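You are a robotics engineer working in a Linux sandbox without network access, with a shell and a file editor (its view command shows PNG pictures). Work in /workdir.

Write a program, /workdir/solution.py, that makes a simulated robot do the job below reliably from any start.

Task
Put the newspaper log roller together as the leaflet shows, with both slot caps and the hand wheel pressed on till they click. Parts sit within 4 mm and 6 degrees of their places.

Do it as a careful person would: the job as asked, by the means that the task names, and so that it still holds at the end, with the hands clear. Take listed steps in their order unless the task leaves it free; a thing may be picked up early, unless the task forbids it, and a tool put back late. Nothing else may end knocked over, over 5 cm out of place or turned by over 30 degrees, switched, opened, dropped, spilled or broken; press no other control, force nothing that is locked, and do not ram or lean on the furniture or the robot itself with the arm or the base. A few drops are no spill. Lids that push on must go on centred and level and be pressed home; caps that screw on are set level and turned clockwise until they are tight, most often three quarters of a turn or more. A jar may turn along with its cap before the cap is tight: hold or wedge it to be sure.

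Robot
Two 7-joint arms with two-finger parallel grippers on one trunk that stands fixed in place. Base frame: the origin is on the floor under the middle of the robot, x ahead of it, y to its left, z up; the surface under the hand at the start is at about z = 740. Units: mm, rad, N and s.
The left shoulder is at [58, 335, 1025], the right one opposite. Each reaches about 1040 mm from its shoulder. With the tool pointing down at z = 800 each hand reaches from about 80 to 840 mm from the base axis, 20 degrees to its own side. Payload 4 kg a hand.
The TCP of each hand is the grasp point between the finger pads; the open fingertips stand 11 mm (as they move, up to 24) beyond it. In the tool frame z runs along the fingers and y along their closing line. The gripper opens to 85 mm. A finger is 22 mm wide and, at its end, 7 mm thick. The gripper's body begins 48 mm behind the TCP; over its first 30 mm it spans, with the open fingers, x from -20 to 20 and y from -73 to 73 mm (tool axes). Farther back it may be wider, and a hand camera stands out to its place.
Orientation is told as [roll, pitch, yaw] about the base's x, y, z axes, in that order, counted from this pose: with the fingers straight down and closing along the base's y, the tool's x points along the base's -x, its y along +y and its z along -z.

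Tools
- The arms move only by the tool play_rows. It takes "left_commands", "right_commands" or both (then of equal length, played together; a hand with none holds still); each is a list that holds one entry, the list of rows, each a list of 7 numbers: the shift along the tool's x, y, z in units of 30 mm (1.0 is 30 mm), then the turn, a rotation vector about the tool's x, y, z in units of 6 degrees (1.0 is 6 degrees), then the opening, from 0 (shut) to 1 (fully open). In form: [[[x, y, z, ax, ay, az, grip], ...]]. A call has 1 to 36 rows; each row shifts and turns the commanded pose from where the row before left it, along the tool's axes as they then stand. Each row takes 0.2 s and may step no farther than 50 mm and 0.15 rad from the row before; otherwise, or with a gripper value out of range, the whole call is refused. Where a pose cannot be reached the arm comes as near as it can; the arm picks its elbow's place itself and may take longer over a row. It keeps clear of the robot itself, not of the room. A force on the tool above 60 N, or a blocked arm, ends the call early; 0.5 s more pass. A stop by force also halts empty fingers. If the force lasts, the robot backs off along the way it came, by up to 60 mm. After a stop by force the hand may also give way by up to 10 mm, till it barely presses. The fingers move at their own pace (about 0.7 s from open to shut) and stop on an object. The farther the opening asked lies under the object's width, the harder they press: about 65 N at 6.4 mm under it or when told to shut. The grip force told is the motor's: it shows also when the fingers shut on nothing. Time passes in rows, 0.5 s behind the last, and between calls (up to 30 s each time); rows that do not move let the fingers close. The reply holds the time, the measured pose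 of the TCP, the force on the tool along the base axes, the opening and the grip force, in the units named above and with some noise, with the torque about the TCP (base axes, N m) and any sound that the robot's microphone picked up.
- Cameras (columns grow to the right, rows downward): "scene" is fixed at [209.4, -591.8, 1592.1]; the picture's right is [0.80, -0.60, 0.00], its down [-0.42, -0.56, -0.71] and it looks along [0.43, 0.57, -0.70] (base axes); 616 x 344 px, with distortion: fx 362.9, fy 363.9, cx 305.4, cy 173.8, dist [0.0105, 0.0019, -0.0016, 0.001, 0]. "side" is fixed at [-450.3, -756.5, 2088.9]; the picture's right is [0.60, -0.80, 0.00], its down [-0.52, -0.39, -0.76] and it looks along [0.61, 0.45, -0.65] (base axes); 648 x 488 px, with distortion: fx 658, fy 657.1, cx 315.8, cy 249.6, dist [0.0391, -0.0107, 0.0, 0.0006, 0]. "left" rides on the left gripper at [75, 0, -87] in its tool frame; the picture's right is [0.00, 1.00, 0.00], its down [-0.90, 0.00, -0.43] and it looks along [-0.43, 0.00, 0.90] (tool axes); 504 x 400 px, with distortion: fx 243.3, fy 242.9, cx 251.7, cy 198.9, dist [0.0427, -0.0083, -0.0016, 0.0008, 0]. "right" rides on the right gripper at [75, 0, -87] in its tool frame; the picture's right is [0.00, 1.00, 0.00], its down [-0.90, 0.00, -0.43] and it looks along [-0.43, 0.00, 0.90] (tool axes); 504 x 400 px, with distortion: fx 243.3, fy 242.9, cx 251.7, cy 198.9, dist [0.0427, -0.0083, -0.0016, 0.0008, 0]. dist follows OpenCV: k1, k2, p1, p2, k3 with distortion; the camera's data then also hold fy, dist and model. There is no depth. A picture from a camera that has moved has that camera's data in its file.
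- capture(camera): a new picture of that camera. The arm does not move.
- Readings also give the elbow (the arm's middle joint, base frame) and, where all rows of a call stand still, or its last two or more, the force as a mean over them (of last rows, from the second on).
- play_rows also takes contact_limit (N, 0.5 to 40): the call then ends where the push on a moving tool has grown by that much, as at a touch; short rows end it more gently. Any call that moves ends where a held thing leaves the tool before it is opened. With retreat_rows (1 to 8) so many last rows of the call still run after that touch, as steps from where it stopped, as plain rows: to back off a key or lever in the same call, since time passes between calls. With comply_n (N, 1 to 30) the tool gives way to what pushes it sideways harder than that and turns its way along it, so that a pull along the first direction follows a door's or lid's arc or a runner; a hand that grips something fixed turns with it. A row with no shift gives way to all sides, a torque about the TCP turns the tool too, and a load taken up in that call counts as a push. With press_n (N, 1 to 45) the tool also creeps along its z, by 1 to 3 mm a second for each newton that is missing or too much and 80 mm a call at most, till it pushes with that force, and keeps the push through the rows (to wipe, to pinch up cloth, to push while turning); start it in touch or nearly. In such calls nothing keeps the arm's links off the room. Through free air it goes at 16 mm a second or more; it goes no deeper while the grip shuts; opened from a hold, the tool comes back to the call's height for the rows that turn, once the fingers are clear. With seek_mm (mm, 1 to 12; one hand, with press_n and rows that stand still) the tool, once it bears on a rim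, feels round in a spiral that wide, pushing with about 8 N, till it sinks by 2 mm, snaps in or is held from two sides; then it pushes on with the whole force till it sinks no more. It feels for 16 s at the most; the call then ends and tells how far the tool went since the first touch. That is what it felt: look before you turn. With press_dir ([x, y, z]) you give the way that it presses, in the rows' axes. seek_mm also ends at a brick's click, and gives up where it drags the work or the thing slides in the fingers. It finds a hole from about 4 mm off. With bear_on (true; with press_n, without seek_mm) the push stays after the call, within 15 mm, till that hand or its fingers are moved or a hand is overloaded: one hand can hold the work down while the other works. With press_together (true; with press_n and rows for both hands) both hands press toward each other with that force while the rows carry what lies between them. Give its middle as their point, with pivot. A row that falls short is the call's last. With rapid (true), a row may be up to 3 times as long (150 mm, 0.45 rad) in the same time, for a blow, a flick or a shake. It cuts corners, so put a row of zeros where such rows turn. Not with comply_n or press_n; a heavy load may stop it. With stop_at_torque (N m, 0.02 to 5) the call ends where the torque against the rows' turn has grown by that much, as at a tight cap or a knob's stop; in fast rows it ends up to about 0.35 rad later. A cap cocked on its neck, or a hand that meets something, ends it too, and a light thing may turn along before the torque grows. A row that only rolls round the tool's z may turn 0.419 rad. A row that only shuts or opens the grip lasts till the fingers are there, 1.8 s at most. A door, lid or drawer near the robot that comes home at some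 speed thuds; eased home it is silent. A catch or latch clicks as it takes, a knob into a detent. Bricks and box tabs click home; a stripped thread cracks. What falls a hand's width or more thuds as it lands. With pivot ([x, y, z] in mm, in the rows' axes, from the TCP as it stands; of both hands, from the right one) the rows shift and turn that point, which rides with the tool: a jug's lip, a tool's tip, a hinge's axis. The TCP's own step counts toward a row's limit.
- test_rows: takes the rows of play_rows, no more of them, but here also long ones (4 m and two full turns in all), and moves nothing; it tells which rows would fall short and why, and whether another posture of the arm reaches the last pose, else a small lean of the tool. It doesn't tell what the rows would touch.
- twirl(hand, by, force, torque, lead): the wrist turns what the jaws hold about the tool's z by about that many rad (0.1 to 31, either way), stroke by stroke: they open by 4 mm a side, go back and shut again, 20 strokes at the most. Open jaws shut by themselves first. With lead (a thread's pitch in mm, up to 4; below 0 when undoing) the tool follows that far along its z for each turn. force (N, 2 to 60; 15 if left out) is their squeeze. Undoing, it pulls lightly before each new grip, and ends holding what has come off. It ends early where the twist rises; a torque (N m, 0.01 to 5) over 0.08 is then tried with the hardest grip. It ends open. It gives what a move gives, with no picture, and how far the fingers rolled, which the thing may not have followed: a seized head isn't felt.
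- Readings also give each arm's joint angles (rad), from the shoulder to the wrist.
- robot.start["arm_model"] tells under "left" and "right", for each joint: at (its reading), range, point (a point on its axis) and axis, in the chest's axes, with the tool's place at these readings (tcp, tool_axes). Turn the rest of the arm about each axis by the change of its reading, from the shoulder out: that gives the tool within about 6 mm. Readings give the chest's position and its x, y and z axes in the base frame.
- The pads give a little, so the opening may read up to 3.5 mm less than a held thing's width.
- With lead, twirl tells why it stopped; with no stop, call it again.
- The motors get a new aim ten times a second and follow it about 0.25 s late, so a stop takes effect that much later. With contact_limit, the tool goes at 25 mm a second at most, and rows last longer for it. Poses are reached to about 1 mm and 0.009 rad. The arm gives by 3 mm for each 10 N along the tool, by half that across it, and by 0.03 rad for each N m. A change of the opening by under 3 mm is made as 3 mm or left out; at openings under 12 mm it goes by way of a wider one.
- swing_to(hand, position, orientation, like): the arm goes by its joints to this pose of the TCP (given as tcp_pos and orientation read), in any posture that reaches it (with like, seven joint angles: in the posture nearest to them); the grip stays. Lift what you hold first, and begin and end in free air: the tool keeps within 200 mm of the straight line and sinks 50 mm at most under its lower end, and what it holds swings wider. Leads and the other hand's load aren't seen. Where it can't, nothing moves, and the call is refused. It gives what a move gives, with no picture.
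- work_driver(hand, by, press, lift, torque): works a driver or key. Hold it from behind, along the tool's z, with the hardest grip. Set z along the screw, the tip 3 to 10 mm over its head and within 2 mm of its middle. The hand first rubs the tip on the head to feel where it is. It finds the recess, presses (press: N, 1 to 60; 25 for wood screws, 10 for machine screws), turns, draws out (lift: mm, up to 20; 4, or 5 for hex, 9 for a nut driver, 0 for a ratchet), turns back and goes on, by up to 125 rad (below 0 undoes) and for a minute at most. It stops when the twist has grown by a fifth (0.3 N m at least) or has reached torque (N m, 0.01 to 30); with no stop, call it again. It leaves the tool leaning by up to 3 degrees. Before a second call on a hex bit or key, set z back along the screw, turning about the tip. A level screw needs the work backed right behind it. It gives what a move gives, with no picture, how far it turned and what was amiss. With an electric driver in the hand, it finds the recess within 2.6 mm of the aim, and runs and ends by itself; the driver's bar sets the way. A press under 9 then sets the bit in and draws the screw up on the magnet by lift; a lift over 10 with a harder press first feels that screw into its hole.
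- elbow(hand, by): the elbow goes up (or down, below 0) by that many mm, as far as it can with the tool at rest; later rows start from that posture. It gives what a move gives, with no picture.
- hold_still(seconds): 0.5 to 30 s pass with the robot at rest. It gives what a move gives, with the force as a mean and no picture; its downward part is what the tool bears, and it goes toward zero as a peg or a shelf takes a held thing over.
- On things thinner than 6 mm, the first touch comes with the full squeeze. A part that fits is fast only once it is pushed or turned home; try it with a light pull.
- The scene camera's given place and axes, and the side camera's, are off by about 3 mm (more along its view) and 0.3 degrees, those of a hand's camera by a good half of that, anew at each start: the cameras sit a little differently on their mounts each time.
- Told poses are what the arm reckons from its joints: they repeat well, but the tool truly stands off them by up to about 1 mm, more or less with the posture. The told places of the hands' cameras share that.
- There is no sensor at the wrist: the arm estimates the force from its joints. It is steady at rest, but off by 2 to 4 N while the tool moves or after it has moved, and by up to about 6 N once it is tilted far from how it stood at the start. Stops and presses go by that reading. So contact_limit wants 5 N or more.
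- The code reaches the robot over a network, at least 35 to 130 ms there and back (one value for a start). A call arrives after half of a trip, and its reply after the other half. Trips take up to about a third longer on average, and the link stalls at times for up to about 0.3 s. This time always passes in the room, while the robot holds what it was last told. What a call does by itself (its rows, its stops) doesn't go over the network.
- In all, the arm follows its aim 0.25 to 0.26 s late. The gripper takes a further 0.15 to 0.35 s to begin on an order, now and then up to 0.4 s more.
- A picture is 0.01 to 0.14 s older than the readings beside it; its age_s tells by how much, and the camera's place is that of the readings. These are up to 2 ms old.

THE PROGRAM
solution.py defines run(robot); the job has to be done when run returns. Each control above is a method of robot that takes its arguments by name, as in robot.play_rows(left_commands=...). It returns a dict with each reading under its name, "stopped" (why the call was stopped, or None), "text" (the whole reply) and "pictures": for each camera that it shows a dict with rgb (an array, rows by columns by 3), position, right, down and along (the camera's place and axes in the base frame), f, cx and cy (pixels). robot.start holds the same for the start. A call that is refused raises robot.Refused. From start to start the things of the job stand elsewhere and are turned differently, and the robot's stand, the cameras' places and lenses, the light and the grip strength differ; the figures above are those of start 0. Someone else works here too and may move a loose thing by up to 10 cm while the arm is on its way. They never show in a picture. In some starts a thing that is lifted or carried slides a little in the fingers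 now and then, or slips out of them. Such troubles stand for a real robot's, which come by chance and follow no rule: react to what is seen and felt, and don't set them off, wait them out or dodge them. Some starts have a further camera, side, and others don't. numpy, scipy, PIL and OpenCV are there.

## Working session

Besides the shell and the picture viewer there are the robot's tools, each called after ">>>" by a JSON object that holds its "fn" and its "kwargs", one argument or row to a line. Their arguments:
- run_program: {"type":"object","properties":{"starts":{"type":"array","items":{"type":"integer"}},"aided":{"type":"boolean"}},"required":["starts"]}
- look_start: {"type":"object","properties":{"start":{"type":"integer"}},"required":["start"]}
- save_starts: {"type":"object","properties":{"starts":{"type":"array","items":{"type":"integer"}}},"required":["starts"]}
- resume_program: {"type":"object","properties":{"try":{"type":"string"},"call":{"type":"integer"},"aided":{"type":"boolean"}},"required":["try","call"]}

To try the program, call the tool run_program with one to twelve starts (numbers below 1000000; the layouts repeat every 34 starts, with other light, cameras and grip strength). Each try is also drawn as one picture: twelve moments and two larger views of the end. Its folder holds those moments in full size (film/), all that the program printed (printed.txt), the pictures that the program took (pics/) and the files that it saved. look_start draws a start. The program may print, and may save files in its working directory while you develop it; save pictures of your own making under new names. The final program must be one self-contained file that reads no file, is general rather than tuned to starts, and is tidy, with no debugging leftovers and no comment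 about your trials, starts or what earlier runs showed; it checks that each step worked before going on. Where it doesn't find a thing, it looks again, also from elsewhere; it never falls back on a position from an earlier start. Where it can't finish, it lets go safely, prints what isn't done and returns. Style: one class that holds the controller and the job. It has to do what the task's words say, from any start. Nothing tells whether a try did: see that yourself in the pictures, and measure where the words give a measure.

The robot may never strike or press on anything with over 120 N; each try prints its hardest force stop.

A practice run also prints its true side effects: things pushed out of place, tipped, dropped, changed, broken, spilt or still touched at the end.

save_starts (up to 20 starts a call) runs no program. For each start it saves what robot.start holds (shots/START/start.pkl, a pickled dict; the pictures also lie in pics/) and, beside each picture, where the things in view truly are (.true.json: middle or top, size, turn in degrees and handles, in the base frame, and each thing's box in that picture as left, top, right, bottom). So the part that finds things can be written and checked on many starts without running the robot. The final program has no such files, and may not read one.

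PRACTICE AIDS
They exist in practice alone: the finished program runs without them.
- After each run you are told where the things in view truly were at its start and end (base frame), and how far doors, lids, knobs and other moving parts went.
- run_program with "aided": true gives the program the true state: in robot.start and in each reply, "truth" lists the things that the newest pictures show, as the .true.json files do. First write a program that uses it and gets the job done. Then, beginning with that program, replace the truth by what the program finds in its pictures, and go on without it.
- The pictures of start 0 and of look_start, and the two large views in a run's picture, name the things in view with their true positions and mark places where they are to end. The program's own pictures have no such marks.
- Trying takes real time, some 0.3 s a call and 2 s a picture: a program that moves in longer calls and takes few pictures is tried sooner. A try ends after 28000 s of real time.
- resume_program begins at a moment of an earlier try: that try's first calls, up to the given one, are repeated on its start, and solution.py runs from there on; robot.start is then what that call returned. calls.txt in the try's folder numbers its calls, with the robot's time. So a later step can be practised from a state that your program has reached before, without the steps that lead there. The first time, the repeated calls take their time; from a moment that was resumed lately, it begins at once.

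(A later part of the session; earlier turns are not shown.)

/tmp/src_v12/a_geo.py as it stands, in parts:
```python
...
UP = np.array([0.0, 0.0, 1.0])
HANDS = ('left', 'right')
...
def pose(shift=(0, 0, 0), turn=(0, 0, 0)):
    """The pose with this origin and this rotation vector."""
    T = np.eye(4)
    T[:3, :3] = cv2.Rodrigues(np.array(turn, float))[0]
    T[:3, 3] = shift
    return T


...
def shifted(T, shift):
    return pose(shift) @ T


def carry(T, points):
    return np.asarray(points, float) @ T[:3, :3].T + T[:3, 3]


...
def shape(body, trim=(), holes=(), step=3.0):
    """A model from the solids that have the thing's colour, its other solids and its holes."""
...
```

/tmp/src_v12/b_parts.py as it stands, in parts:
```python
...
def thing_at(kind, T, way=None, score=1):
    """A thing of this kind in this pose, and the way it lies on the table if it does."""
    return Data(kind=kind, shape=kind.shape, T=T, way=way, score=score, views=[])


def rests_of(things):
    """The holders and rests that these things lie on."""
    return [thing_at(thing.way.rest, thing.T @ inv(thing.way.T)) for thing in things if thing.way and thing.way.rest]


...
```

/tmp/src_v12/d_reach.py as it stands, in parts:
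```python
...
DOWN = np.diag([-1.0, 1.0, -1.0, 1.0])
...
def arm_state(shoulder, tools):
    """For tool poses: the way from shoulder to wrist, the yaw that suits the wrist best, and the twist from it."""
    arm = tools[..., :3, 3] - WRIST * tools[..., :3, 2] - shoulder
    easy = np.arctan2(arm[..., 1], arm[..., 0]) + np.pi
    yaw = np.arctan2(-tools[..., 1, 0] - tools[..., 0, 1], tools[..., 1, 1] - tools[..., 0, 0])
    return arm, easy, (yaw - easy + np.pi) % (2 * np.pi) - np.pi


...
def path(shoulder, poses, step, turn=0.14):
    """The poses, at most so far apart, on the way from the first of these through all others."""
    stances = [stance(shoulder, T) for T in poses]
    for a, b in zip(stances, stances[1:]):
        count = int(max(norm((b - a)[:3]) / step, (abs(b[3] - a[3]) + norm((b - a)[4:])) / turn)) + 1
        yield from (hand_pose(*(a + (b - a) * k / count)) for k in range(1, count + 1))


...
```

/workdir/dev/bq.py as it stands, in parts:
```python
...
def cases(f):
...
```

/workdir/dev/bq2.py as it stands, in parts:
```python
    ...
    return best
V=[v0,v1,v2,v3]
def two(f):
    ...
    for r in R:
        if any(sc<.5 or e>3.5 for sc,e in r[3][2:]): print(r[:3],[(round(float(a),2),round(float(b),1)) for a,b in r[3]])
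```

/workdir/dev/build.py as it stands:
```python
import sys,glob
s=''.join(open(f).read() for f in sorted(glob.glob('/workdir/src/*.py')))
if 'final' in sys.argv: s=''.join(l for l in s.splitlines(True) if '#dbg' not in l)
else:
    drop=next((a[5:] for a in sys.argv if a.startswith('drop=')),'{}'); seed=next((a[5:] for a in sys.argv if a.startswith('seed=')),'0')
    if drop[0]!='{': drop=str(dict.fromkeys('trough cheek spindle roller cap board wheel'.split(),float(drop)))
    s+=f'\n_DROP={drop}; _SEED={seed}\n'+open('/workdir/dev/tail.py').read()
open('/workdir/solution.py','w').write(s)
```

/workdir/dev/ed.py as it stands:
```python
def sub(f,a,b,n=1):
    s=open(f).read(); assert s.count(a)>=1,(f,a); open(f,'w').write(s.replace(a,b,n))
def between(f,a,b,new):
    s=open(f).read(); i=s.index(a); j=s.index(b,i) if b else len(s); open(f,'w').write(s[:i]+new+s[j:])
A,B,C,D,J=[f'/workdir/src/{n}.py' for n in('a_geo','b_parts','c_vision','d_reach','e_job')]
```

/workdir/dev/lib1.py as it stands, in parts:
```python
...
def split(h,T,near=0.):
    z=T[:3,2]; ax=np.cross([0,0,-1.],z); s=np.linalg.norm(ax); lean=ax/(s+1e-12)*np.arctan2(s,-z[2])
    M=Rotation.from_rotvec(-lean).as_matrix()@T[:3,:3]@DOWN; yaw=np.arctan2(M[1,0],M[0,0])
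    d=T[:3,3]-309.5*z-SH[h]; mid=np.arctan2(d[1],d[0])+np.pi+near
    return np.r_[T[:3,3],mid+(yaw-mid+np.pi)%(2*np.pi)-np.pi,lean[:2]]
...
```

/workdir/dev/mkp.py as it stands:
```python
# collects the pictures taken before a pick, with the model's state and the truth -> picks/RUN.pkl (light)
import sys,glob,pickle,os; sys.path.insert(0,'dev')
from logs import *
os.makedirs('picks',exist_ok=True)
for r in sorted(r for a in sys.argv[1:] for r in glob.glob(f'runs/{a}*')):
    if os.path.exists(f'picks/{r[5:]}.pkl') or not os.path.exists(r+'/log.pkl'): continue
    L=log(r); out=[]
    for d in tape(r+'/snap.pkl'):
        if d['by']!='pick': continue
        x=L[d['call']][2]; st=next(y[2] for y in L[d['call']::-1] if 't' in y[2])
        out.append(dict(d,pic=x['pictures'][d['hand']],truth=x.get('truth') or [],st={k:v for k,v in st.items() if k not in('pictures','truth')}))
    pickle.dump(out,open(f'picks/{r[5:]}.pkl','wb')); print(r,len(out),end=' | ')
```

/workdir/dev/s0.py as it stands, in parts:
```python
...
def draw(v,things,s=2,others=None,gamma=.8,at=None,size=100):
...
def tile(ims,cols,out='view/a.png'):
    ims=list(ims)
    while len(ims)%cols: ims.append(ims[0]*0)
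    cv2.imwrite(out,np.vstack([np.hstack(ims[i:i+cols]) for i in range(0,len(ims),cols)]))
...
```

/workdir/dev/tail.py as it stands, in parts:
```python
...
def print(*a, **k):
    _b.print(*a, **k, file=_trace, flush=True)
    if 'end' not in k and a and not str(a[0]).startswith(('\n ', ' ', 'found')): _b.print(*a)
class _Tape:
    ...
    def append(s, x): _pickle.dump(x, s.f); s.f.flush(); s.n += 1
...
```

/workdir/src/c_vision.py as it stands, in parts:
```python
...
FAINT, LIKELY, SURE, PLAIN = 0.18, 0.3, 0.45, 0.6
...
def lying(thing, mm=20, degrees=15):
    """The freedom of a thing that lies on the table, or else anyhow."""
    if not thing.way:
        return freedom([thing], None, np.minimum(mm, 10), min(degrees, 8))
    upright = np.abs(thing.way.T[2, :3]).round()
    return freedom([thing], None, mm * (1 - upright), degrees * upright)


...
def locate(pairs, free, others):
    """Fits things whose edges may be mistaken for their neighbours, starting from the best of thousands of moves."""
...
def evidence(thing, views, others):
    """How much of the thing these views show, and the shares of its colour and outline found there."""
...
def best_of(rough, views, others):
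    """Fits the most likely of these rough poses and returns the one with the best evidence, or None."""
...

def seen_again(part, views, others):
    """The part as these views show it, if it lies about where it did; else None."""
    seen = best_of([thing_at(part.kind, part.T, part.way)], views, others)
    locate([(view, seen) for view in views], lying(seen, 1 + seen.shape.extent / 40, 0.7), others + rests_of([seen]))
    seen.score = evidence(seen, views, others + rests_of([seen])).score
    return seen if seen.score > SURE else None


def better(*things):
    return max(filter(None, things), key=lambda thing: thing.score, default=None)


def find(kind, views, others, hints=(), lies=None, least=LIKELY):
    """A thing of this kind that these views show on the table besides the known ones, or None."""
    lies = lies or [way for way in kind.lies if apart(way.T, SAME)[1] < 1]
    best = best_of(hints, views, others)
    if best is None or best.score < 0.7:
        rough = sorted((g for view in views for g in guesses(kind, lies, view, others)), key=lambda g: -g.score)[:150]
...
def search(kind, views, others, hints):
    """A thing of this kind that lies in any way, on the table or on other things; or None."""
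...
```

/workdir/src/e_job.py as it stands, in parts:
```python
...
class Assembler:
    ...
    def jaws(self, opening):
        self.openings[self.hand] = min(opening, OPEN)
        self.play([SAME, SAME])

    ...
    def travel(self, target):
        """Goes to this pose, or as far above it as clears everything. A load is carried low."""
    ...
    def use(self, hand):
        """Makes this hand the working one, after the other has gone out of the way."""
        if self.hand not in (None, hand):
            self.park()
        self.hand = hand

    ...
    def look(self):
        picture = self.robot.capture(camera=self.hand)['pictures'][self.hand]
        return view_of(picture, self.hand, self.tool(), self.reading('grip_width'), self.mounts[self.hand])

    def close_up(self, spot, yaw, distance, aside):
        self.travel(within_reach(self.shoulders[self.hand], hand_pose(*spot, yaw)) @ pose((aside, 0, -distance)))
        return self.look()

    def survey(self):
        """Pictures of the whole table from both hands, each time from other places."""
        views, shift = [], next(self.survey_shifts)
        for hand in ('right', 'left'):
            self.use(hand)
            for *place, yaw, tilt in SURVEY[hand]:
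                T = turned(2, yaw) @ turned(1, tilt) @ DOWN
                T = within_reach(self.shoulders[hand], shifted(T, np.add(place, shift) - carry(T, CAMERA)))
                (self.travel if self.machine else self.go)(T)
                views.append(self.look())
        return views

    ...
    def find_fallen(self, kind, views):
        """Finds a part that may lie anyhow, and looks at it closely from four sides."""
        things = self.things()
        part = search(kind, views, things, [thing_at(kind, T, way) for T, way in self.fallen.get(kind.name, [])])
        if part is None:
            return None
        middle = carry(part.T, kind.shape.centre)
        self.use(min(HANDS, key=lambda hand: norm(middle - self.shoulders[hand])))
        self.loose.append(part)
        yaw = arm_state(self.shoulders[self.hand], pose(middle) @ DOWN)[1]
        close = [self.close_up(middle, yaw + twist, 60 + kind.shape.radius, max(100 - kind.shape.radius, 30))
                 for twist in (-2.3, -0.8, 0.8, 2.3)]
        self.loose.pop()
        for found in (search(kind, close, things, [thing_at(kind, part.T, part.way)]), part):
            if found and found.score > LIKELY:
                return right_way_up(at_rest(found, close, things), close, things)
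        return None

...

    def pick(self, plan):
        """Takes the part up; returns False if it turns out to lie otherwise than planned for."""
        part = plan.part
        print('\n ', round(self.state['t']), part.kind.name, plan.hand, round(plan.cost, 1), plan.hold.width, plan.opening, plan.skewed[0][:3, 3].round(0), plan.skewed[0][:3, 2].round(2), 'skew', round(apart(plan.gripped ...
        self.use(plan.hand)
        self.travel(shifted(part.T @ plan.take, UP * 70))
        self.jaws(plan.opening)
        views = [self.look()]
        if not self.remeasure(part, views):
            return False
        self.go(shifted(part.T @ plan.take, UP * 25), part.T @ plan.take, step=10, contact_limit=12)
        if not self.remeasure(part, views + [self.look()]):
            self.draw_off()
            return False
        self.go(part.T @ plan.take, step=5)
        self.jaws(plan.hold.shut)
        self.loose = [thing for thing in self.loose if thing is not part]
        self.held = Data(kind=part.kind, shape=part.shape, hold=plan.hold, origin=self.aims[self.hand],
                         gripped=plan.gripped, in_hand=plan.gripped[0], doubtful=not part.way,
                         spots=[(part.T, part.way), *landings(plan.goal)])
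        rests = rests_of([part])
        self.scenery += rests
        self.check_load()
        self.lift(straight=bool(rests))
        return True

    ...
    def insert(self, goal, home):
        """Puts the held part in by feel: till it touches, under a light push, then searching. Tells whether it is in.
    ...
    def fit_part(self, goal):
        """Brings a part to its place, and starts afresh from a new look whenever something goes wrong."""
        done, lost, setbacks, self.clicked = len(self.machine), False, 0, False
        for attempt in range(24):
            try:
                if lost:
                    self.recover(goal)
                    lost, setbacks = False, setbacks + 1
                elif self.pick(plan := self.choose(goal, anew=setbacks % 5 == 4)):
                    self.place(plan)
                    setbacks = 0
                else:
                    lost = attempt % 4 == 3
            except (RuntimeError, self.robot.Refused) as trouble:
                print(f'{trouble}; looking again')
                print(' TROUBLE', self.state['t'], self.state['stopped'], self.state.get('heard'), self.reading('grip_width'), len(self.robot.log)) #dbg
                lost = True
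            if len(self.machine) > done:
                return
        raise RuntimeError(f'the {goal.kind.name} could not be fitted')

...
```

```bash
cd /workdir && python3 - <<'E'
import sys; sys.path.insert(0,'dev')
from ed import *
between(C,"def seen_again(","def better(",'''def seen_again(part, views, others):
    """The part as these views show it, if it lies about where it did; else None.

    A highlight along a shaft can be mistaken for its side, so a poor fit is tried again from beside it.
    """
    best = None
    for aside in (0, -3, 3, -6, 6):
        seen = best_of([thing_at(part.kind, part.T @ pose((aside, 0, 0)), part.way)], views, others)
        around = others + rests_of([seen])
        locate([(view, seen) for view in views], lying(seen, 1 + seen.shape.extent / 40, 0.7), around)
        seen.score = evidence(seen, views, around).score
        if (best := better(best, seen)).score > 0.75:
            break
    return best if best.score > SURE else None


''')
sub(J,'''    def survey(self):''','''    def look_round(self, part, twists):
        """Close views of a part, with the wrist twisted by each of these angles."""
        middle, radius = carry(part.T, part.shape.centre), part.shape.radius
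        yaw = arm_state(self.shoulders[self.hand], pose(middle) @ DOWN)[1]
        return [self.close_up(middle, yaw + twist, 60 + radius, max(100 - radius, 30)) for twist in twists]

    def survey(self):''')
between(J,"        middle = carry(part.T, kind.shape.centre)\n        self.use(min","        self.loose.pop()\n        for found",'''        self.use(min(HANDS, key=lambda hand: norm(carry(part.T, kind.shape.centre) - self.shoulders[hand])))
        self.loose.append(part)
        close = self.look_round(part, (-2.3, -0.8, 0.8, 2.3))
''')
sub(J,'''    def pick(self, plan):
        """Takes the part up; returns False if it turns out to lie otherwise than planned for."""''','''    def pick(self, plan, wary):
        """Takes the part up, if wary after a look from two more sides; False if it lies otherwise than planned for."""''')
sub(J,'''        self.use(plan.hand)
        self.travel(shifted(part.T @ plan.take, UP * 70))
        self.jaws(plan.opening)
        views = [self.look()]
''','''        self.use(plan.hand)
        views = self.look_round(part, (-1, 1)) if wary else []
        self.travel(shifted(part.T @ plan.take, UP * 70))
        self.jaws(plan.opening)
        views.append(self.look())
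''')
sub(J,"anew=setbacks % 5 == 4)):","anew=setbacks % 5 == 4), wary=setbacks > 1):")
E
sed -i 's/^V=\[v0,v1,v2,v3\]/V=[v0]/; s/r\[3\]\[2:\]/r[3]/' dev/bq2.py; export OMP_NUM_THREADS=1 OPENBLAS_NUM_THREADS=1; time python3 dev/bq2.py | head -20; python3 dev/bq.py /tmp/q1.pkl; grep -E "TROUBLE|no longer" runs/034_start133/trace.txt | cut -c1-150
```

```text
v0 285 score<.45 0 accepted with err>3.5 0 score min/5/med [0.57, 0.62, 0.74] err med/95 [1.3 2.3]
water trough 57 none 0 err med/95/max [0.8 1.8 2.7] score min/5/med 0.83 0.88 0.93 cpu 0.05
side cheek 117 none 1 err med/95/max [0.7 1.5 2.2] score min/5/med 0.8 0.85 0.94 cpu 0.03
hand wheel 75 none 0 err med/95/max [1.1 2.1 2.8] score min/5/med 0.79 0.81 0.86 cpu 0.02
pressure roller 89 none 0 err med/95/max [0.7 1.1 2.3] score min/5/med 0.8 0.84 0.88 cpu 0.28
winding spindle 67 none 1 err med/95/max [1.2 2.2 2.6] score min/5/med 0.57 0.62 0.72 cpu 1.50
feed board 73 none 0 err med/95/max [0.9 1.9 2.6] score min/5/med 0.91 0.97 0.99 cpu 0.03
slot cap 123 none 0 err med/95/max [1.  2.  2.4] score min/5/med 0.91 0.97 1.0 cpu 0.02
moved []
bad [('034_start133', 55, 'side cheek', None, None), ('034_start136', 88, 'winding spindle', 0.59, array([ 0.8, -0.3, -0. ])), ('042_start172', 217, 'winding spindle', 0.59, array([ 0.7, -0.3, -0. ])), ('042_start172', 369, 'winding spindle', None, None), ('042_start174', 91, 'winding spindle', 0.57, array([ 1.1, -0.8,  0. ]))]
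the side cheek is no longer where it was; looking again
 TROUBLE 129.8 None None 37.7 56
 TROUBLE 347.0 stopped in row 12 (right hand): the held thing left the tool; the commanded pose is now the measured one None 0.0 178
 TROUBLE 578.5 None None 60.1 305
real	4m19.238s
user	8m0.525s
sys	0m0.775s
```

```bash
cd /workdir && cat > /tmp/q3.py <<'E'
import sys; sys.path.insert(0,'dev')
from bq import *
ims=[]
for f,c in (('034_start133',55),('042_start172',369)):
    s=next(s for s in cases(f'picks/{f}.pkl') if s.call==c)
    print(f,'prior',middle(s.part.kind,s.part.T).round(1),s.part.T[:3,1].round(2),'true',s.true,[(t['name'],t['centre']) for t in s.truth if t['name']==s.part.kind.name])
    ims.append(cv2.resize(draw(s.view,[s.part],s=2,others=s.others),None,fx=.6,fy=.6,interpolation=cv2.INTER_AREA))
tile(ims,2)
E
python3 /tmp/q3.py; grep found runs/042_start172/trace.txt | grep -o "('indle[^)]*)" | tr '\n' ' '
```

```text
034_start133 prior [713.6 334.  808. ] [-0.  1. -0.] true [712. 337. 808.] [('side cheek', [697.0, 387.0, 808.0]), ('side cheek', [712.0, 337.0, 808.0])]
042_start172 prior [ 663.6 -292.4  759. ] [-1.  -0.1  0. ] true [ 663. -295.  759.] [('winding spindle', [663.0, -295.0, 759.0])]
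('indle', [650.0, -294.0, 759.0], 0, 0.52) ('indle', [649.0, -294.0, 759.0], 0, 0.56) ('indle', [650.0, -293.0, 759.0], 0, 0.6) ('indle', [649.0, -294.0, 759.0], 0, 0.52) ('indle', [649.0, -294.0, 759.0], 0, 0.55) ('indle', [650.0, -294.0, 759.0], 0, 0.61) ('indle', [649.0, -294.0, 759.0], 0, 0.53) ('indle', [649.0, -294.0, 759.0], 0, 0.56) ('indle', [650.0, -294.0, 759.0], 0, 0.62) ('indle', [650.0, -294.0, 759.0], 0, 0.6) ('indle', [649.0, -294.0, 759.0], 0, 0.57) ('indle', [650.0, -294.0, 759.0], 0, 0.64) ('indle', [650.0, -294.0, 759.0], 0, 0.59) 
```

View /workdir/view/a.png

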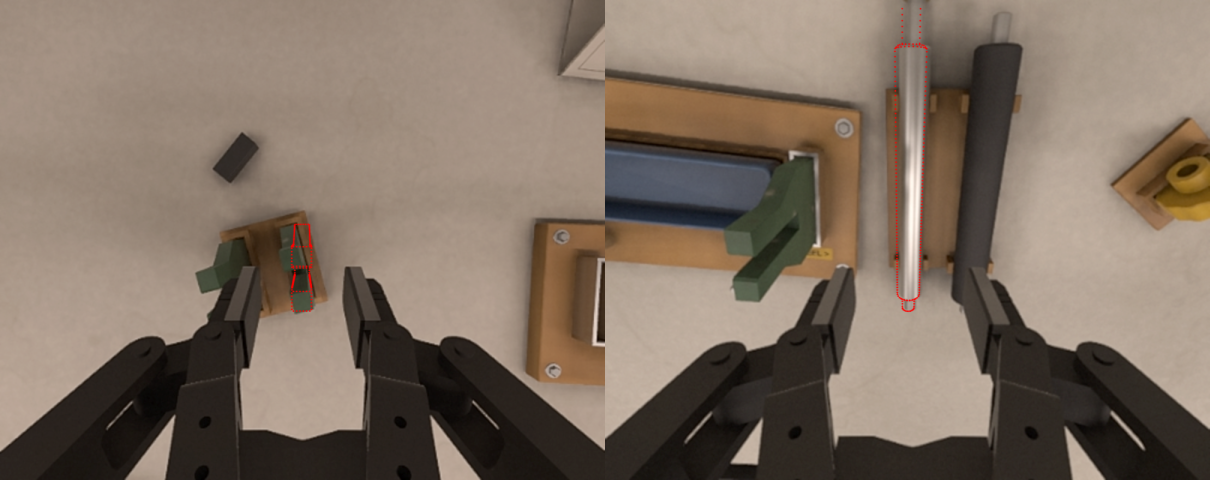

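```bash
cd /workdir && python3 dev/build.py && cp -r src /tmp/src_v13
```

```text
(no output)
```

>>> {"fn": "run_program", "kwargs": {
  "starts": [172,179,180,181,182,183,206,240,184,185],
  "aided": true
}}

```text
start 172: the program ran to its end; ended at 641 s after 352 calls; force stops 0; side effects: none; picture: runs/043_start172/film.png
truly, at the start (base frame, mm): side cheek middle [786.0, 300.0, 808.0], turned -122.0 degrees; side cheek middle [758.0, 256.0, 808.0], turned -122.0 degrees; water trough middle [414.0, -5.0, 754.0], turned 116.0 degrees; feed board middle [386.0, 271.0, 746.0], turned 93.0 degrees; winding spindle middle [663.0, -295.0, 759.0], turned -85.0 degrees; pressure roller middle [655.0, -352.0, 764.0], turned -85.0 degrees; slot cap middle [693.0, 111.0, 748.0], turned -171.0 degrees; slot cap middle [518.0, 313.0, 748.0], turned -165.0 degrees; hand wheel middle [685.0, -514.0, 772.0], turned -33.0 degrees; shaft rest middle [653.0, -324.0, 752.0], turned -85.0 degrees; cheek holder middle [772.0, 278.0, 753.0], turned -122.0 degrees; wheel rest middle [681.0, -520.0, 749.0], turned -123.0 degrees
truly, at the end (base frame, mm): side cheek middle [640.0, 12.0, 818.0], turned -90.0 degrees; side cheek middle [640.0, -212.0, 818.0], turned -90.0 degrees; water trough middle [640.0, -100.0, 772.0], turned 90.0 degrees; feed board middle [580.0, -100.0, 809.0], turned 90.0 degrees; winding spindle middle [640.0, -114.0, 820.0], turned 180.0 degrees; pressure roller middle [640.0, -101.0, 846.0], turned 0.0 degrees; slot cap middle [640.0, -212.0, 876.0], turned -90.0 degrees; slot cap middle [640.0, 12.0, 876.0], turned -90.0 degrees; hand wheel middle [640.0, -251.0, 820.0], turned 0.0 degrees; wheel rest middle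 [681.0, -520.0, 749.0], turned -123.0 degrees
the water trough is no longer where it was; looking again
the slot cap has left the fingers; looking again
The log roller is put together.
cpu 64.9 calls 353 pictures 87 MB 248

start 179: the program ran to its end; ended at 690 s after 346 calls; force stops 0; side effects: none; picture: runs/043_start179/film.png
truly, at the start (base frame, mm): side cheek middle [691.0, 362.0, 808.0], turned -84.0 degrees; side cheek middle [696.0, 310.0, 808.0], turned -84.0 degrees; water trough middle [454.0, -69.0, 754.0], turned 70.0 degrees; feed board middle [355.0, 114.0, 746.0], turned 94.0 degrees; winding spindle middle [546.0, -327.0, 759.0], turned -96.0 degrees; pressure roller middle [528.0, -381.0, 764.0], turned -96.0 degrees; slot cap middle [465.0, 347.0, 748.0], turned 14.0 degrees; slot cap middle [697.0, 241.0, 748.0], turned -19.0 degrees; hand wheel middle [735.0, -419.0, 772.0], turned -4.0 degrees; shaft rest middle [531.0, -353.0, 752.0], turned -96.0 degrees; cheek holder middle [694.0, 336.0, 753.0], turned -84.0 degrees; wheel rest middle [735.0, -426.0, 749.0], turned -93.0 degrees
truly, at the end (base frame, mm): side cheek middle [640.0, 12.0, 818.0], turned -90.0 degrees; side cheek middle [640.0, -212.0, 818.0], turned -90.0 degrees; water trough middle [640.0, -100.0, 772.0], turned 90.0 degrees; feed board middle [580.0, -99.0, 809.0], turned 90.0 degrees; winding spindle middle [640.0, -114.0, 820.0], turned 180.0 degrees; pressure roller middle [640.0, -100.0, 846.0], turned 0.0 degrees; slot cap middle [640.0, 13.0, 876.0], turned 90.0 degrees; slot cap middle [640.0, -212.0, 876.0], turned 90.0 degrees; hand wheel middle [640.0, -251.0, 820.0], turned 0.0 degrees; shaft rest middle [531.0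, -353.0, 752.0], turned -96.0 degrees
the slot cap has left the fingers; looking again
The log roller is put together.
cpu 57.5 calls 347 pictures 80 MB 276

start 180: the program ran to its end; ended at 914 s after 450 calls; force stops 0; side effects: none; picture: runs/043_start180/film.png
truly, at the start (base frame, mm): side cheek middle [734.0, 444.0, 808.0], turned -76.0 degrees; side cheek middle [746.0, 394.0, 808.0], turned -76.0 degrees; water trough middle [499.0, 172.0, 754.0], turned -169.0 degrees; feed board middle [508.0, 431.0, 746.0], turned 11.0 degrees; winding spindle middle [709.0, -217.0, 759.0], turned -96.0 degrees; pressure roller middle [690.0, -272.0, 764.0], turned -96.0 degrees; slot cap middle [518.0, -82.0, 748.0], turned -113.0 degrees; slot cap middle [504.0, 264.0, 748.0], turned 90.0 degrees; hand wheel middle [738.0, -397.0, 772.0], turned 30.0 degrees; shaft rest middle [693.0, -244.0, 752.0], turned -96.0 degrees; wheel rest middle [741.0, -403.0, 749.0], turned -60.0 degrees
truly, at the end (base frame, mm): side cheek middle [690.0, 112.0, 818.0], turned -90.0 degrees; side cheek middle [690.0, -112.0, 818.0], turned 90.0 degrees; water trough middle [690.0, 0.0, 772.0], turned 90.0 degrees; feed board middle [630.0, 0.0, 809.0], turned -90.0 degrees; winding spindle middle [690.0, -14.0, 820.0], turned 180.0 degrees; pressure roller middle [689.0, 0.0, 846.0], turned 0.0 degrees; slot cap middle [690.0, -112.0, 876.0], turned -90.0 degrees; slot cap middle [690.0, 113.0, 876.0], turned 90.0 degrees; hand wheel middle [690.0, -151.0, 820.0], turned 0.0 degrees
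the side cheek has left the fingers; looking again
there was no way to take the side cheek up; looking again
the slot cap has left the fingers; looking again
the feed board has left the fingers; looking again
The log roller is put together.
cpu 139.0 calls 451 pictures 121 MB 306

start 181: the program ran to its end; ended at 834 s after 447 calls; force stops 0; side effects: none; picture: runs/043_start181/film.png
truly, at the start (base frame, mm): side cheek middle [723.0, 485.0, 808.0], turned -68.0 degrees; side cheek middle [742.0, 437.0, 808.0], turned -68.0 degrees; water trough middle [598.0, 262.0, 754.0], turned 14.0 degrees; feed board middle [656.0, 348.0, 746.0], turned -2.0 degrees; winding spindle middle [597.0, -147.0, 759.0], turned -96.0 degrees; pressure roller middle [579.0, -202.0, 764.0], turned -96.0 degrees; slot cap middle [435.0, 52.0, 748.0], turned 176.0 degrees; slot cap middle [621.0, 469.0, 748.0], turned -44.0 degrees; hand wheel middle [694.0, -288.0, 772.0], turned 23.0 degrees; cheek holder middle [733.0, 461.0, 753.0], turned -68.0 degrees; shaft rest middle [582.0, -174.0, 752.0], turned -96.0 degrees; wheel rest middle [696.0, -294.0, 749.0], turned -67.0 degrees
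truly, at the end (base frame, mm): side cheek middle [640.0, 162.0, 818.0], turned -90.0 degrees; side cheek middle [640.0, -62.0, 818.0], turned -90.0 degrees; water trough middle [641.0, 49.0, 772.0], turned -90.0 degrees; feed board middle [580.0, 50.0, 809.0], turned -90.0 degrees; winding spindle middle [640.0, 36.0, 820.0], turned 180.0 degrees; pressure roller middle [640.0, 49.0, 846.0], turned 0.0 degrees; slot cap middle [640.0, -62.0, 876.0], turned 90.0 degrees; slot cap middle [640.0, 162.0, 876.0], turned -90.0 degrees; hand wheel middle [640.0, -101.0, 820.0], turned 180.0 degrees
the water trough has left the fingers; looking again
the hand wheel has left the fingers; looking again
the hand wheel has left the fingers; looking again
The log roller is put together.
cpu 121.0 calls 448 pictures 118 MB 285

start 182: the program ran to its end; ended at 584 s after 313 calls; force stops 0; side effects: none; picture: runs/043_start182/film.png
truly, at the start (base frame, mm): side cheek middle [735.0, 427.0, 808.0], turned -108.0 degrees; side cheek middle [719.0, 378.0, 808.0], turned -108.0 degrees; water trough middle [759.0, 104.0, 754.0], turned -94.0 degrees; feed board middle [581.0, 429.0, 746.0], turned -112.0 degrees; winding spindle middle [589.0, -219.0, 759.0], turned -84.0 degrees; pressure roller middle [582.0, -276.0, 764.0], turned -84.0 degrees; slot cap middle [665.0, 256.0, 748.0], turned -160.0 degrees; slot cap middle [434.0, 351.0, 748.0], turned 153.0 degrees; hand wheel middle [674.0, -387.0, 772.0], turned 28.0 degrees; shaft rest middle [579.0, -249.0, 752.0], turned -84.0 degrees; wheel rest middle [677.0, -393.0, 749.0], turned -62.0 degrees; cheek holder middle [727.0, 402.0, 753.0], turned -108.0 degrees
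truly, at the end (base frame, mm): side cheek middle [640.0, 112.0, 818.0], turned -90.0 degrees; side cheek middle [640.0, -112.0, 818.0], turned -90.0 degrees; water trough middle [641.0, -1.0, 772.0], turned -90.0 degrees; feed board middle [580.0, 0.0, 809.0], turned 90.0 degrees; winding spindle middle [641.0, -14.0, 820.0], turned -180.0 degrees; pressure roller middle [640.0, -1.0, 846.0], turned 0.0 degrees; slot cap middle [640.0, -112.0, 876.0], turned -90.0 degrees; slot cap middle [640.0, 112.0, 876.0], turned 90.0 degrees; hand wheel middle [641.0, -151.0, 820.0], turned 0.0 degrees
the feed board has left the fingers; looking again
The log roller is put together.
cpu 67.8 calls 314 pictures 74 MB 277

start 183: the program ran to its end; ended at 492 s after 279 calls; force stops 0; side effects: none; picture: runs/043_start183/film.png
truly, at the start (base frame, mm): side cheek middle [703.0, 381.0, 808.0], turned -82.0 degrees; side cheek middle [710.0, 330.0, 808.0], turned -82.0 degrees; water trough middle [686.0, 192.0, 754.0], turned -14.0 degrees; feed board middle [810.0, 360.0, 746.0], turned -81.0 degrees; winding spindle middle [647.0, -260.0, 759.0], turned -104.0 degrees; pressure roller middle [621.0, -311.0, 764.0], turned -104.0 degrees; slot cap middle [541.0, 63.0, 748.0], turned 36.0 degrees; slot cap middle [548.0, 349.0, 748.0], turned 112.0 degrees; hand wheel middle [630.0, -445.0, 772.0], turned 1.0 degrees; shaft rest middle [628.0, -284.0, 752.0], turned -104.0 degrees; wheel rest middle [630.0, -452.0, 749.0], turned -89.0 degrees
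truly, at the end (base frame, mm): side cheek middle [690.0, 62.0, 818.0], turned -90.0 degrees; side cheek middle [690.0, -162.0, 818.0], turned -90.0 degrees; water trough middle [690.0, -49.0, 772.0], turned -90.0 degrees; feed board middle [630.0, -49.0, 809.0], turned -90.0 degrees; winding spindle middle [690.0, -62.0, 820.0], turned -180.0 degrees; pressure roller middle [690.0, -51.0, 846.0], turned 0.0 degrees; slot cap middle [690.0, -162.0, 876.0], turned -90.0 degrees; slot cap middle [690.0, 62.0, 876.0], turned 90.0 degrees; hand wheel middle [691.0, -199.0, 820.0], turned 0.0 degrees; wheel rest middle [630.0, -452.0, 749.0], turned -89.0 degrees
The log roller is put together.
cpu 55.6 calls 280 pictures 61 MB 251

start 206: the program ran to its end; ended at 747 s after 373 calls; force stops 0; side effects: none; picture: runs/043_start206/film.png
truly, at the start (base frame, mm): side cheek middle [786.0, 300.0, 808.0], turned -122.0 degrees; side cheek middle [758.0, 256.0, 808.0], turned -122.0 degrees; water trough middle [414.0, -5.0, 754.0], turned 116.0 degrees; feed board middle [386.0, 271.0, 746.0], turned 93.0 degrees; winding spindle middle [663.0, -295.0, 759.0], turned -85.0 degrees; pressure roller middle [655.0, -352.0, 764.0], turned -85.0 degrees; slot cap middle [693.0, 111.0, 748.0], turned -171.0 degrees; slot cap middle [518.0, 313.0, 748.0], turned -165.0 degrees; hand wheel middle [685.0, -514.0, 772.0], turned -33.0 degrees; shaft rest middle [653.0, -324.0, 752.0], turned -85.0 degrees
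truly, at the end (base frame, mm): side cheek middle [640.0, 12.0, 818.0], turned -90.0 degrees; side cheek middle [640.0, -212.0, 818.0], turned -90.0 degrees; water trough middle [640.0, -100.0, 772.0], turned 90.0 degrees; feed board middle [580.0, -100.0, 809.0], turned 90.0 degrees; winding spindle middle [640.0, -114.0, 820.0], turned -180.0 degrees; pressure roller middle [640.0, -100.0, 846.0], turned 0.0 degrees; slot cap middle [640.0, -212.0, 876.0], turned -90.0 degrees; slot cap middle [640.0, 12.0, 876.0], turned -90.0 degrees; hand wheel middle [641.0, -251.0, 820.0], turned -180.0 degrees; wheel rest middle [682.0, -520.0, 749.0], turned -122.0 degrees
the hand wheel has left the fingers; looking again
the hand wheel has left the fingers; looking again
The log roller is put together.
cpu 82.6 calls 374 pictures 92 MB 276

start 240: the program ran to its end; ended at 582 s after 311 calls; force stops 0; side effects: none; picture: runs/043_start240/film.png
truly, at the start (base frame, mm): side cheek middle [786.0, 300.0, 808.0], turned -122.0 degrees; side cheek middle [758.0, 256.0, 808.0], turned -122.0 degrees; water trough middle [414.0, -5.0, 754.0], turned 116.0 degrees; feed board middle [386.0, 271.0, 746.0], turned 93.0 degrees; winding spindle middle [663.0, -295.0, 759.0], turned -85.0 degrees; pressure roller middle [655.0, -352.0, 764.0], turned -85.0 degrees; slot cap middle [693.0, 111.0, 748.0], turned -171.0 degrees; slot cap middle [518.0, 313.0, 748.0], turned -165.0 degrees; hand wheel middle [685.0, -514.0, 772.0], turned -33.0 degrees; shaft rest middle [653.0, -324.0, 752.0], turned -85.0 degrees; wheel rest middle [681.0, -520.0, 749.0], turned -123.0 degrees
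truly, at the end (base frame, mm): side cheek middle [640.0, 13.0, 818.0], turned -90.0 degrees; side cheek middle [640.0, -212.0, 818.0], turned -90.0 degrees; water trough middle [640.0, -100.0, 772.0], turned 90.0 degrees; feed board middle [580.0, -99.0, 809.0], turned 90.0 degrees; winding spindle middle [640.0, -114.0, 820.0], turned -180.0 degrees; pressure roller middle [640.0, -101.0, 846.0], turned 0.0 degrees; slot cap middle [640.0, -212.0, 876.0], turned -90.0 degrees; slot cap middle [640.0, 13.0, 876.0], turned -90.0 degrees; hand wheel middle [641.0, -251.0, 820.0], turned 1.0 degrees; wheel rest middle [682.0, -520.0, 749.0], turned -123.0 degrees
the feed board is no longer where it was; looking again
The log roller is put together.
cpu 53.9 calls 312 pictures 69 MB 251

start 184: the program ran to its end; ended at 500 s after 264 calls; force stops 0; side effects: none; picture: runs/043_start184/film.png
truly, at the start (base frame, mm): side cheek middle [811.0, 423.0, 808.0], turned -84.0 degrees; side cheek middle [816.0, 371.0, 808.0], turned -84.0 degrees; water trough middle [575.0, 223.0, 754.0], turned 179.0 degrees; feed board middle [510.0, 507.0, 746.0], turned -8.0 degrees; winding spindle middle [615.0, -220.0, 759.0], turned -102.0 degrees; pressure roller middle [591.0, -272.0, 764.0], turned -102.0 degrees; slot cap middle [758.0, 159.0, 748.0], turned 142.0 degrees; slot cap middle [616.0, 351.0, 748.0], turned 11.0 degrees; hand wheel middle [617.0, -416.0, 772.0], turned -10.0 degrees; shaft rest middle [597.0, -244.0, 752.0], turned -102.0 degrees
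truly, at the end (base frame, mm): side cheek middle [640.0, 112.0, 818.0], turned -90.0 degrees; side cheek middle [640.0, -112.0, 818.0], turned -90.0 degrees; water trough middle [640.0, 1.0, 772.0], turned 90.0 degrees; feed board middle [580.0, 0.0, 809.0], turned -90.0 degrees; winding spindle middle [640.0, -14.0, 820.0], turned -180.0 degrees; pressure roller middle [640.0, 0.0, 846.0], turned 0.0 degrees; slot cap middle [640.0, -112.0, 876.0], turned 90.0 degrees; slot cap middle [640.0, 112.0, 876.0], turned 90.0 degrees; hand wheel middle [641.0, -151.0, 820.0], turned 0.0 degrees; wheel rest middle [616.0, -423.0, 749.0], turned -100.0 degrees
The log roller is put together.
cpu 52.0 calls 265 pictures 58 MB 244

start 185: the program ran to its end; ended at 662 s after 348 calls; force stops 0; side effects: none; picture: runs/043_start185/film.png
truly, at the start (base frame, mm): side cheek middle [729.0, 467.0, 808.0], turned -90.0 degrees; side cheek middle [729.0, 415.0, 808.0], turned -90.0 degrees; water trough middle [852.0, 394.0, 754.0], turned -85.0 degrees; feed board middle [679.0, 316.0, 746.0], turned -26.0 degrees; winding spindle middle [684.0, -154.0, 759.0], turned -81.0 degrees; pressure roller middle [679.0, -212.0, 764.0], turned -81.0 degrees; slot cap middle [594.0, 449.0, 748.0], turned 58.0 degrees; slot cap middle [559.0, 521.0, 748.0], turned -112.0 degrees; hand wheel middle [590.0, -342.0, 772.0], turned -18.0 degrees; cheek holder middle [729.0, 441.0, 753.0], turned -90.0 degrees; shaft rest middle [675.0, -184.0, 752.0], turned -81.0 degrees; wheel rest middle [588.0, -348.0, 749.0], turned -108.0 degrees
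truly, at the end (base frame, mm): side cheek middle [690.0, 162.0, 818.0], turned -90.0 degrees; side cheek middle [690.0, -62.0, 818.0], turned -90.0 degrees; water trough middle [690.0, 51.0, 772.0], turned -90.0 degrees; feed board middle [630.0, 50.0, 809.0], turned -90.0 degrees; winding spindle middle [690.0, 36.0, 820.0], turned -180.0 degrees; pressure roller middle [690.0, 50.0, 846.0], turned 0.0 degrees; slot cap middle [690.0, -62.0, 876.0], turned 90.0 degrees; slot cap middle [690.0, 162.0, 876.0], turned -90.0 degrees; hand wheel middle [690.0, -101.0, 820.0], turned 0.0 degrees; wheel rest middle [588.0, -349.0, 749.0], turned -108.0 degrees
the water trough has left the fingers; looking again
the slot cap has left the fingers; looking again
The log roller is put together.
cpu 72.5 calls 349 pictures 89 MB 277
```

```bash
cd /workdir; python3 dev/ev.py 043 | cut -c1-150; grep -E "TROUBLE|nudge|STOPOVER|aside|found" runs/043_start180/trace.txt | sed -E 's/found .*\((.cheek.[^)]*)\)\]?$/found .. \1/' | cut -c1-170 | head -8; python3 - <<'E'
import glob,re,collections,numpy as np
S=collections.defaultdict(list); F=collections.defaultdict(list); M=collections.defaultdict(list); Ld=collections.defaultdict(list)
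for f in sorted(glob.glob('runs/03[2-5]*/trace.txt')+glob.glob('runs/04[023]*/trace.txt')):
    T=open(f).read(); cur=None
    for n,s in re.findall(r"\('(.....)', \[[^\]]*\], \w+, ([\d.]+)\)",T.split('\n')[0]): F[n].append(float(s))
    for l in T.split('\n'):
        if m:=re.match(r'\s+\d+ \w+ (\w+) (left|right)',l): cur=m[1]
        if m:=re.search(r'sits \[ *([\d.]+) +([\d.]+) *\] \[[^\]]*\] ([\d.]+)',l): S[cur].append(float(m[3])); M[cur].append((float(m[1]),float(m[2])))
        if m:=re.search(r'load \[[^\]]*\] \[[^\]]*\] ([\d.]+)',l): Ld[cur].append(float(m[1]))
print('first',{k:(len(v),np.sort(v)[:4].tolist()) for k,v in F.items()})
print('sits',{k:(len(v),np.sort(v)[:4].tolist(),np.sort(np.array(M[k])[:,0])[-3:].tolist()) for k,v in S.items()})
print('load',{k:(len(v),np.percentile(v,[0,2,10,50]).round(2).tolist()) for k,v in Ld.items()})
E
```

```text
043_start172 t=640 worst=1.4 roller [0, -1, -1] t90 | seeks 0 pushes 0 troubles 2 
043_start179 t=690 worst=1.0 | seeks 1 pushes 1 troubles 1 
043_start180 t=914 worst=1.4 roller [-1, 0, -1] t90 | seeks 1 pushes 3 troubles 4 
043_start181 t=834 worst=1.4 trough [1, -1, 0] roller [0, -1, -1] t90 | seeks 0 pushes 3 troubles 3 
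043_start182 t=584 worst=1.4 trough [1, -1, 0] roller [0, -1, -1] t90 | seeks 1 pushes 2 troubles 1 
043_start183 t=492 worst=2.2 spindle [0, 2, 0] t90 roller [0, -1, -1] t90 wheel [1, 2, 0] t90 | seeks 0 pushes 1 troubles 0 
043_start184 t=500 worst=1.0 | seeks 2 pushes 4 troubles 0 
043_start185 t=662 worst=1.0 | seeks 1 pushes 1 troubles 2 
043_start206 t=747 worst=1.0 | seeks 2 pushes 2 troubles 2 
043_start240 t=582 worst=1.4 roller [0, -1, -1] t90 | seeks 2 pushes 2 troubles 1 
found [('rough', [500.0, 173.0, 754.0], 0, 0.77), ('cheek', [735.0, 445.0, 808.0], 0, 0.7), ('cheek', [747.0, 394.0, 808.0], 0, 0.64), ('wheel', [737.0, -397.0, 772.0], 0
 TROUBLE 120.1 stopped in row 16 (left hand): the held thing left the tool; the commanded pose is now the measured one None 0.0 55
found .. 'cheek', [778.0, 23.0, 755.0], None, 0.7
   nudge left [745. -29. 788.] [ 0.18 -0.09 -0.98] [28. 48.  0.]
 TROUBLE 228.2 None None 85.0 97
found .. 'cheek', [803.0, 39.0, 746.0], 2, 0.54
 TROUBLE 553.4 stopped in row 3 (left hand): the held thing left the tool; the commanded pose is now the measured one None 0.0 257
found [('wheel', [737.0, -396.0, 772.0], 0, 0.89), ('board', [510.0, 433.0, 746.0], 0, 0.96), ('t cap', [509.0, 265.0, 748.0], 0, 0.73)]
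first {'rough': (66, [0.56, 0.59, 0.6, 0.61]), 'cheek': (132, [0.48, 0.55, 0.64, 0.66]), 'wheel': (66, [0.72, 0.75, 0.75, 0.77]), 'oller': (66, [0.65, 0.69, 0.7, 0.7]), 'indle': (66, [0.47, 0.5, 0.51, 0.51]), 'board': (66, [0.6, 0.82, 0.82, 0.82]), 't cap': (132, [0.69, 0.71, 0.72, 0.73])}
sits {'trough': (66, [0.86, 0.88, 0.93, 0.94], [0.9, 1.0, 1.0]), 'cheek': (133, [0.15, 0.71, 0.76, 0.77], [1.8, 1.9, 2.0]), 'spindle': (65, [0.72, 0.73, 0.74, 0.74], [1.8, 1.9, 1.9]), 'roller': (65, [0.69, 0.74, 0.75, 0.79], [1.6, 1.8, 1.9]), 'board': (66, [0.87, 0.88, 0.88, 0.89], [2.2, 2.7, 3.8])}
load {'trough': (162, [0.74, 0.8, 0.85, 0.94]), 'cheek': (348, [0.19, 0.63, 0.76, 0.84]), 'spindle': (144, [0.64, 0.76, 0.79, 0.83]), 'roller': (148, [0.59, 0.64, 0.82, 0.9]), 'cap': (288, [0.66, 0.77, 0.82, 0.91]), 'board': (146, [0.77, 0.8, 0.92, 0.99]), 'wheel': (203, [0.3, 0.47, 0.63, 0.83])}
```

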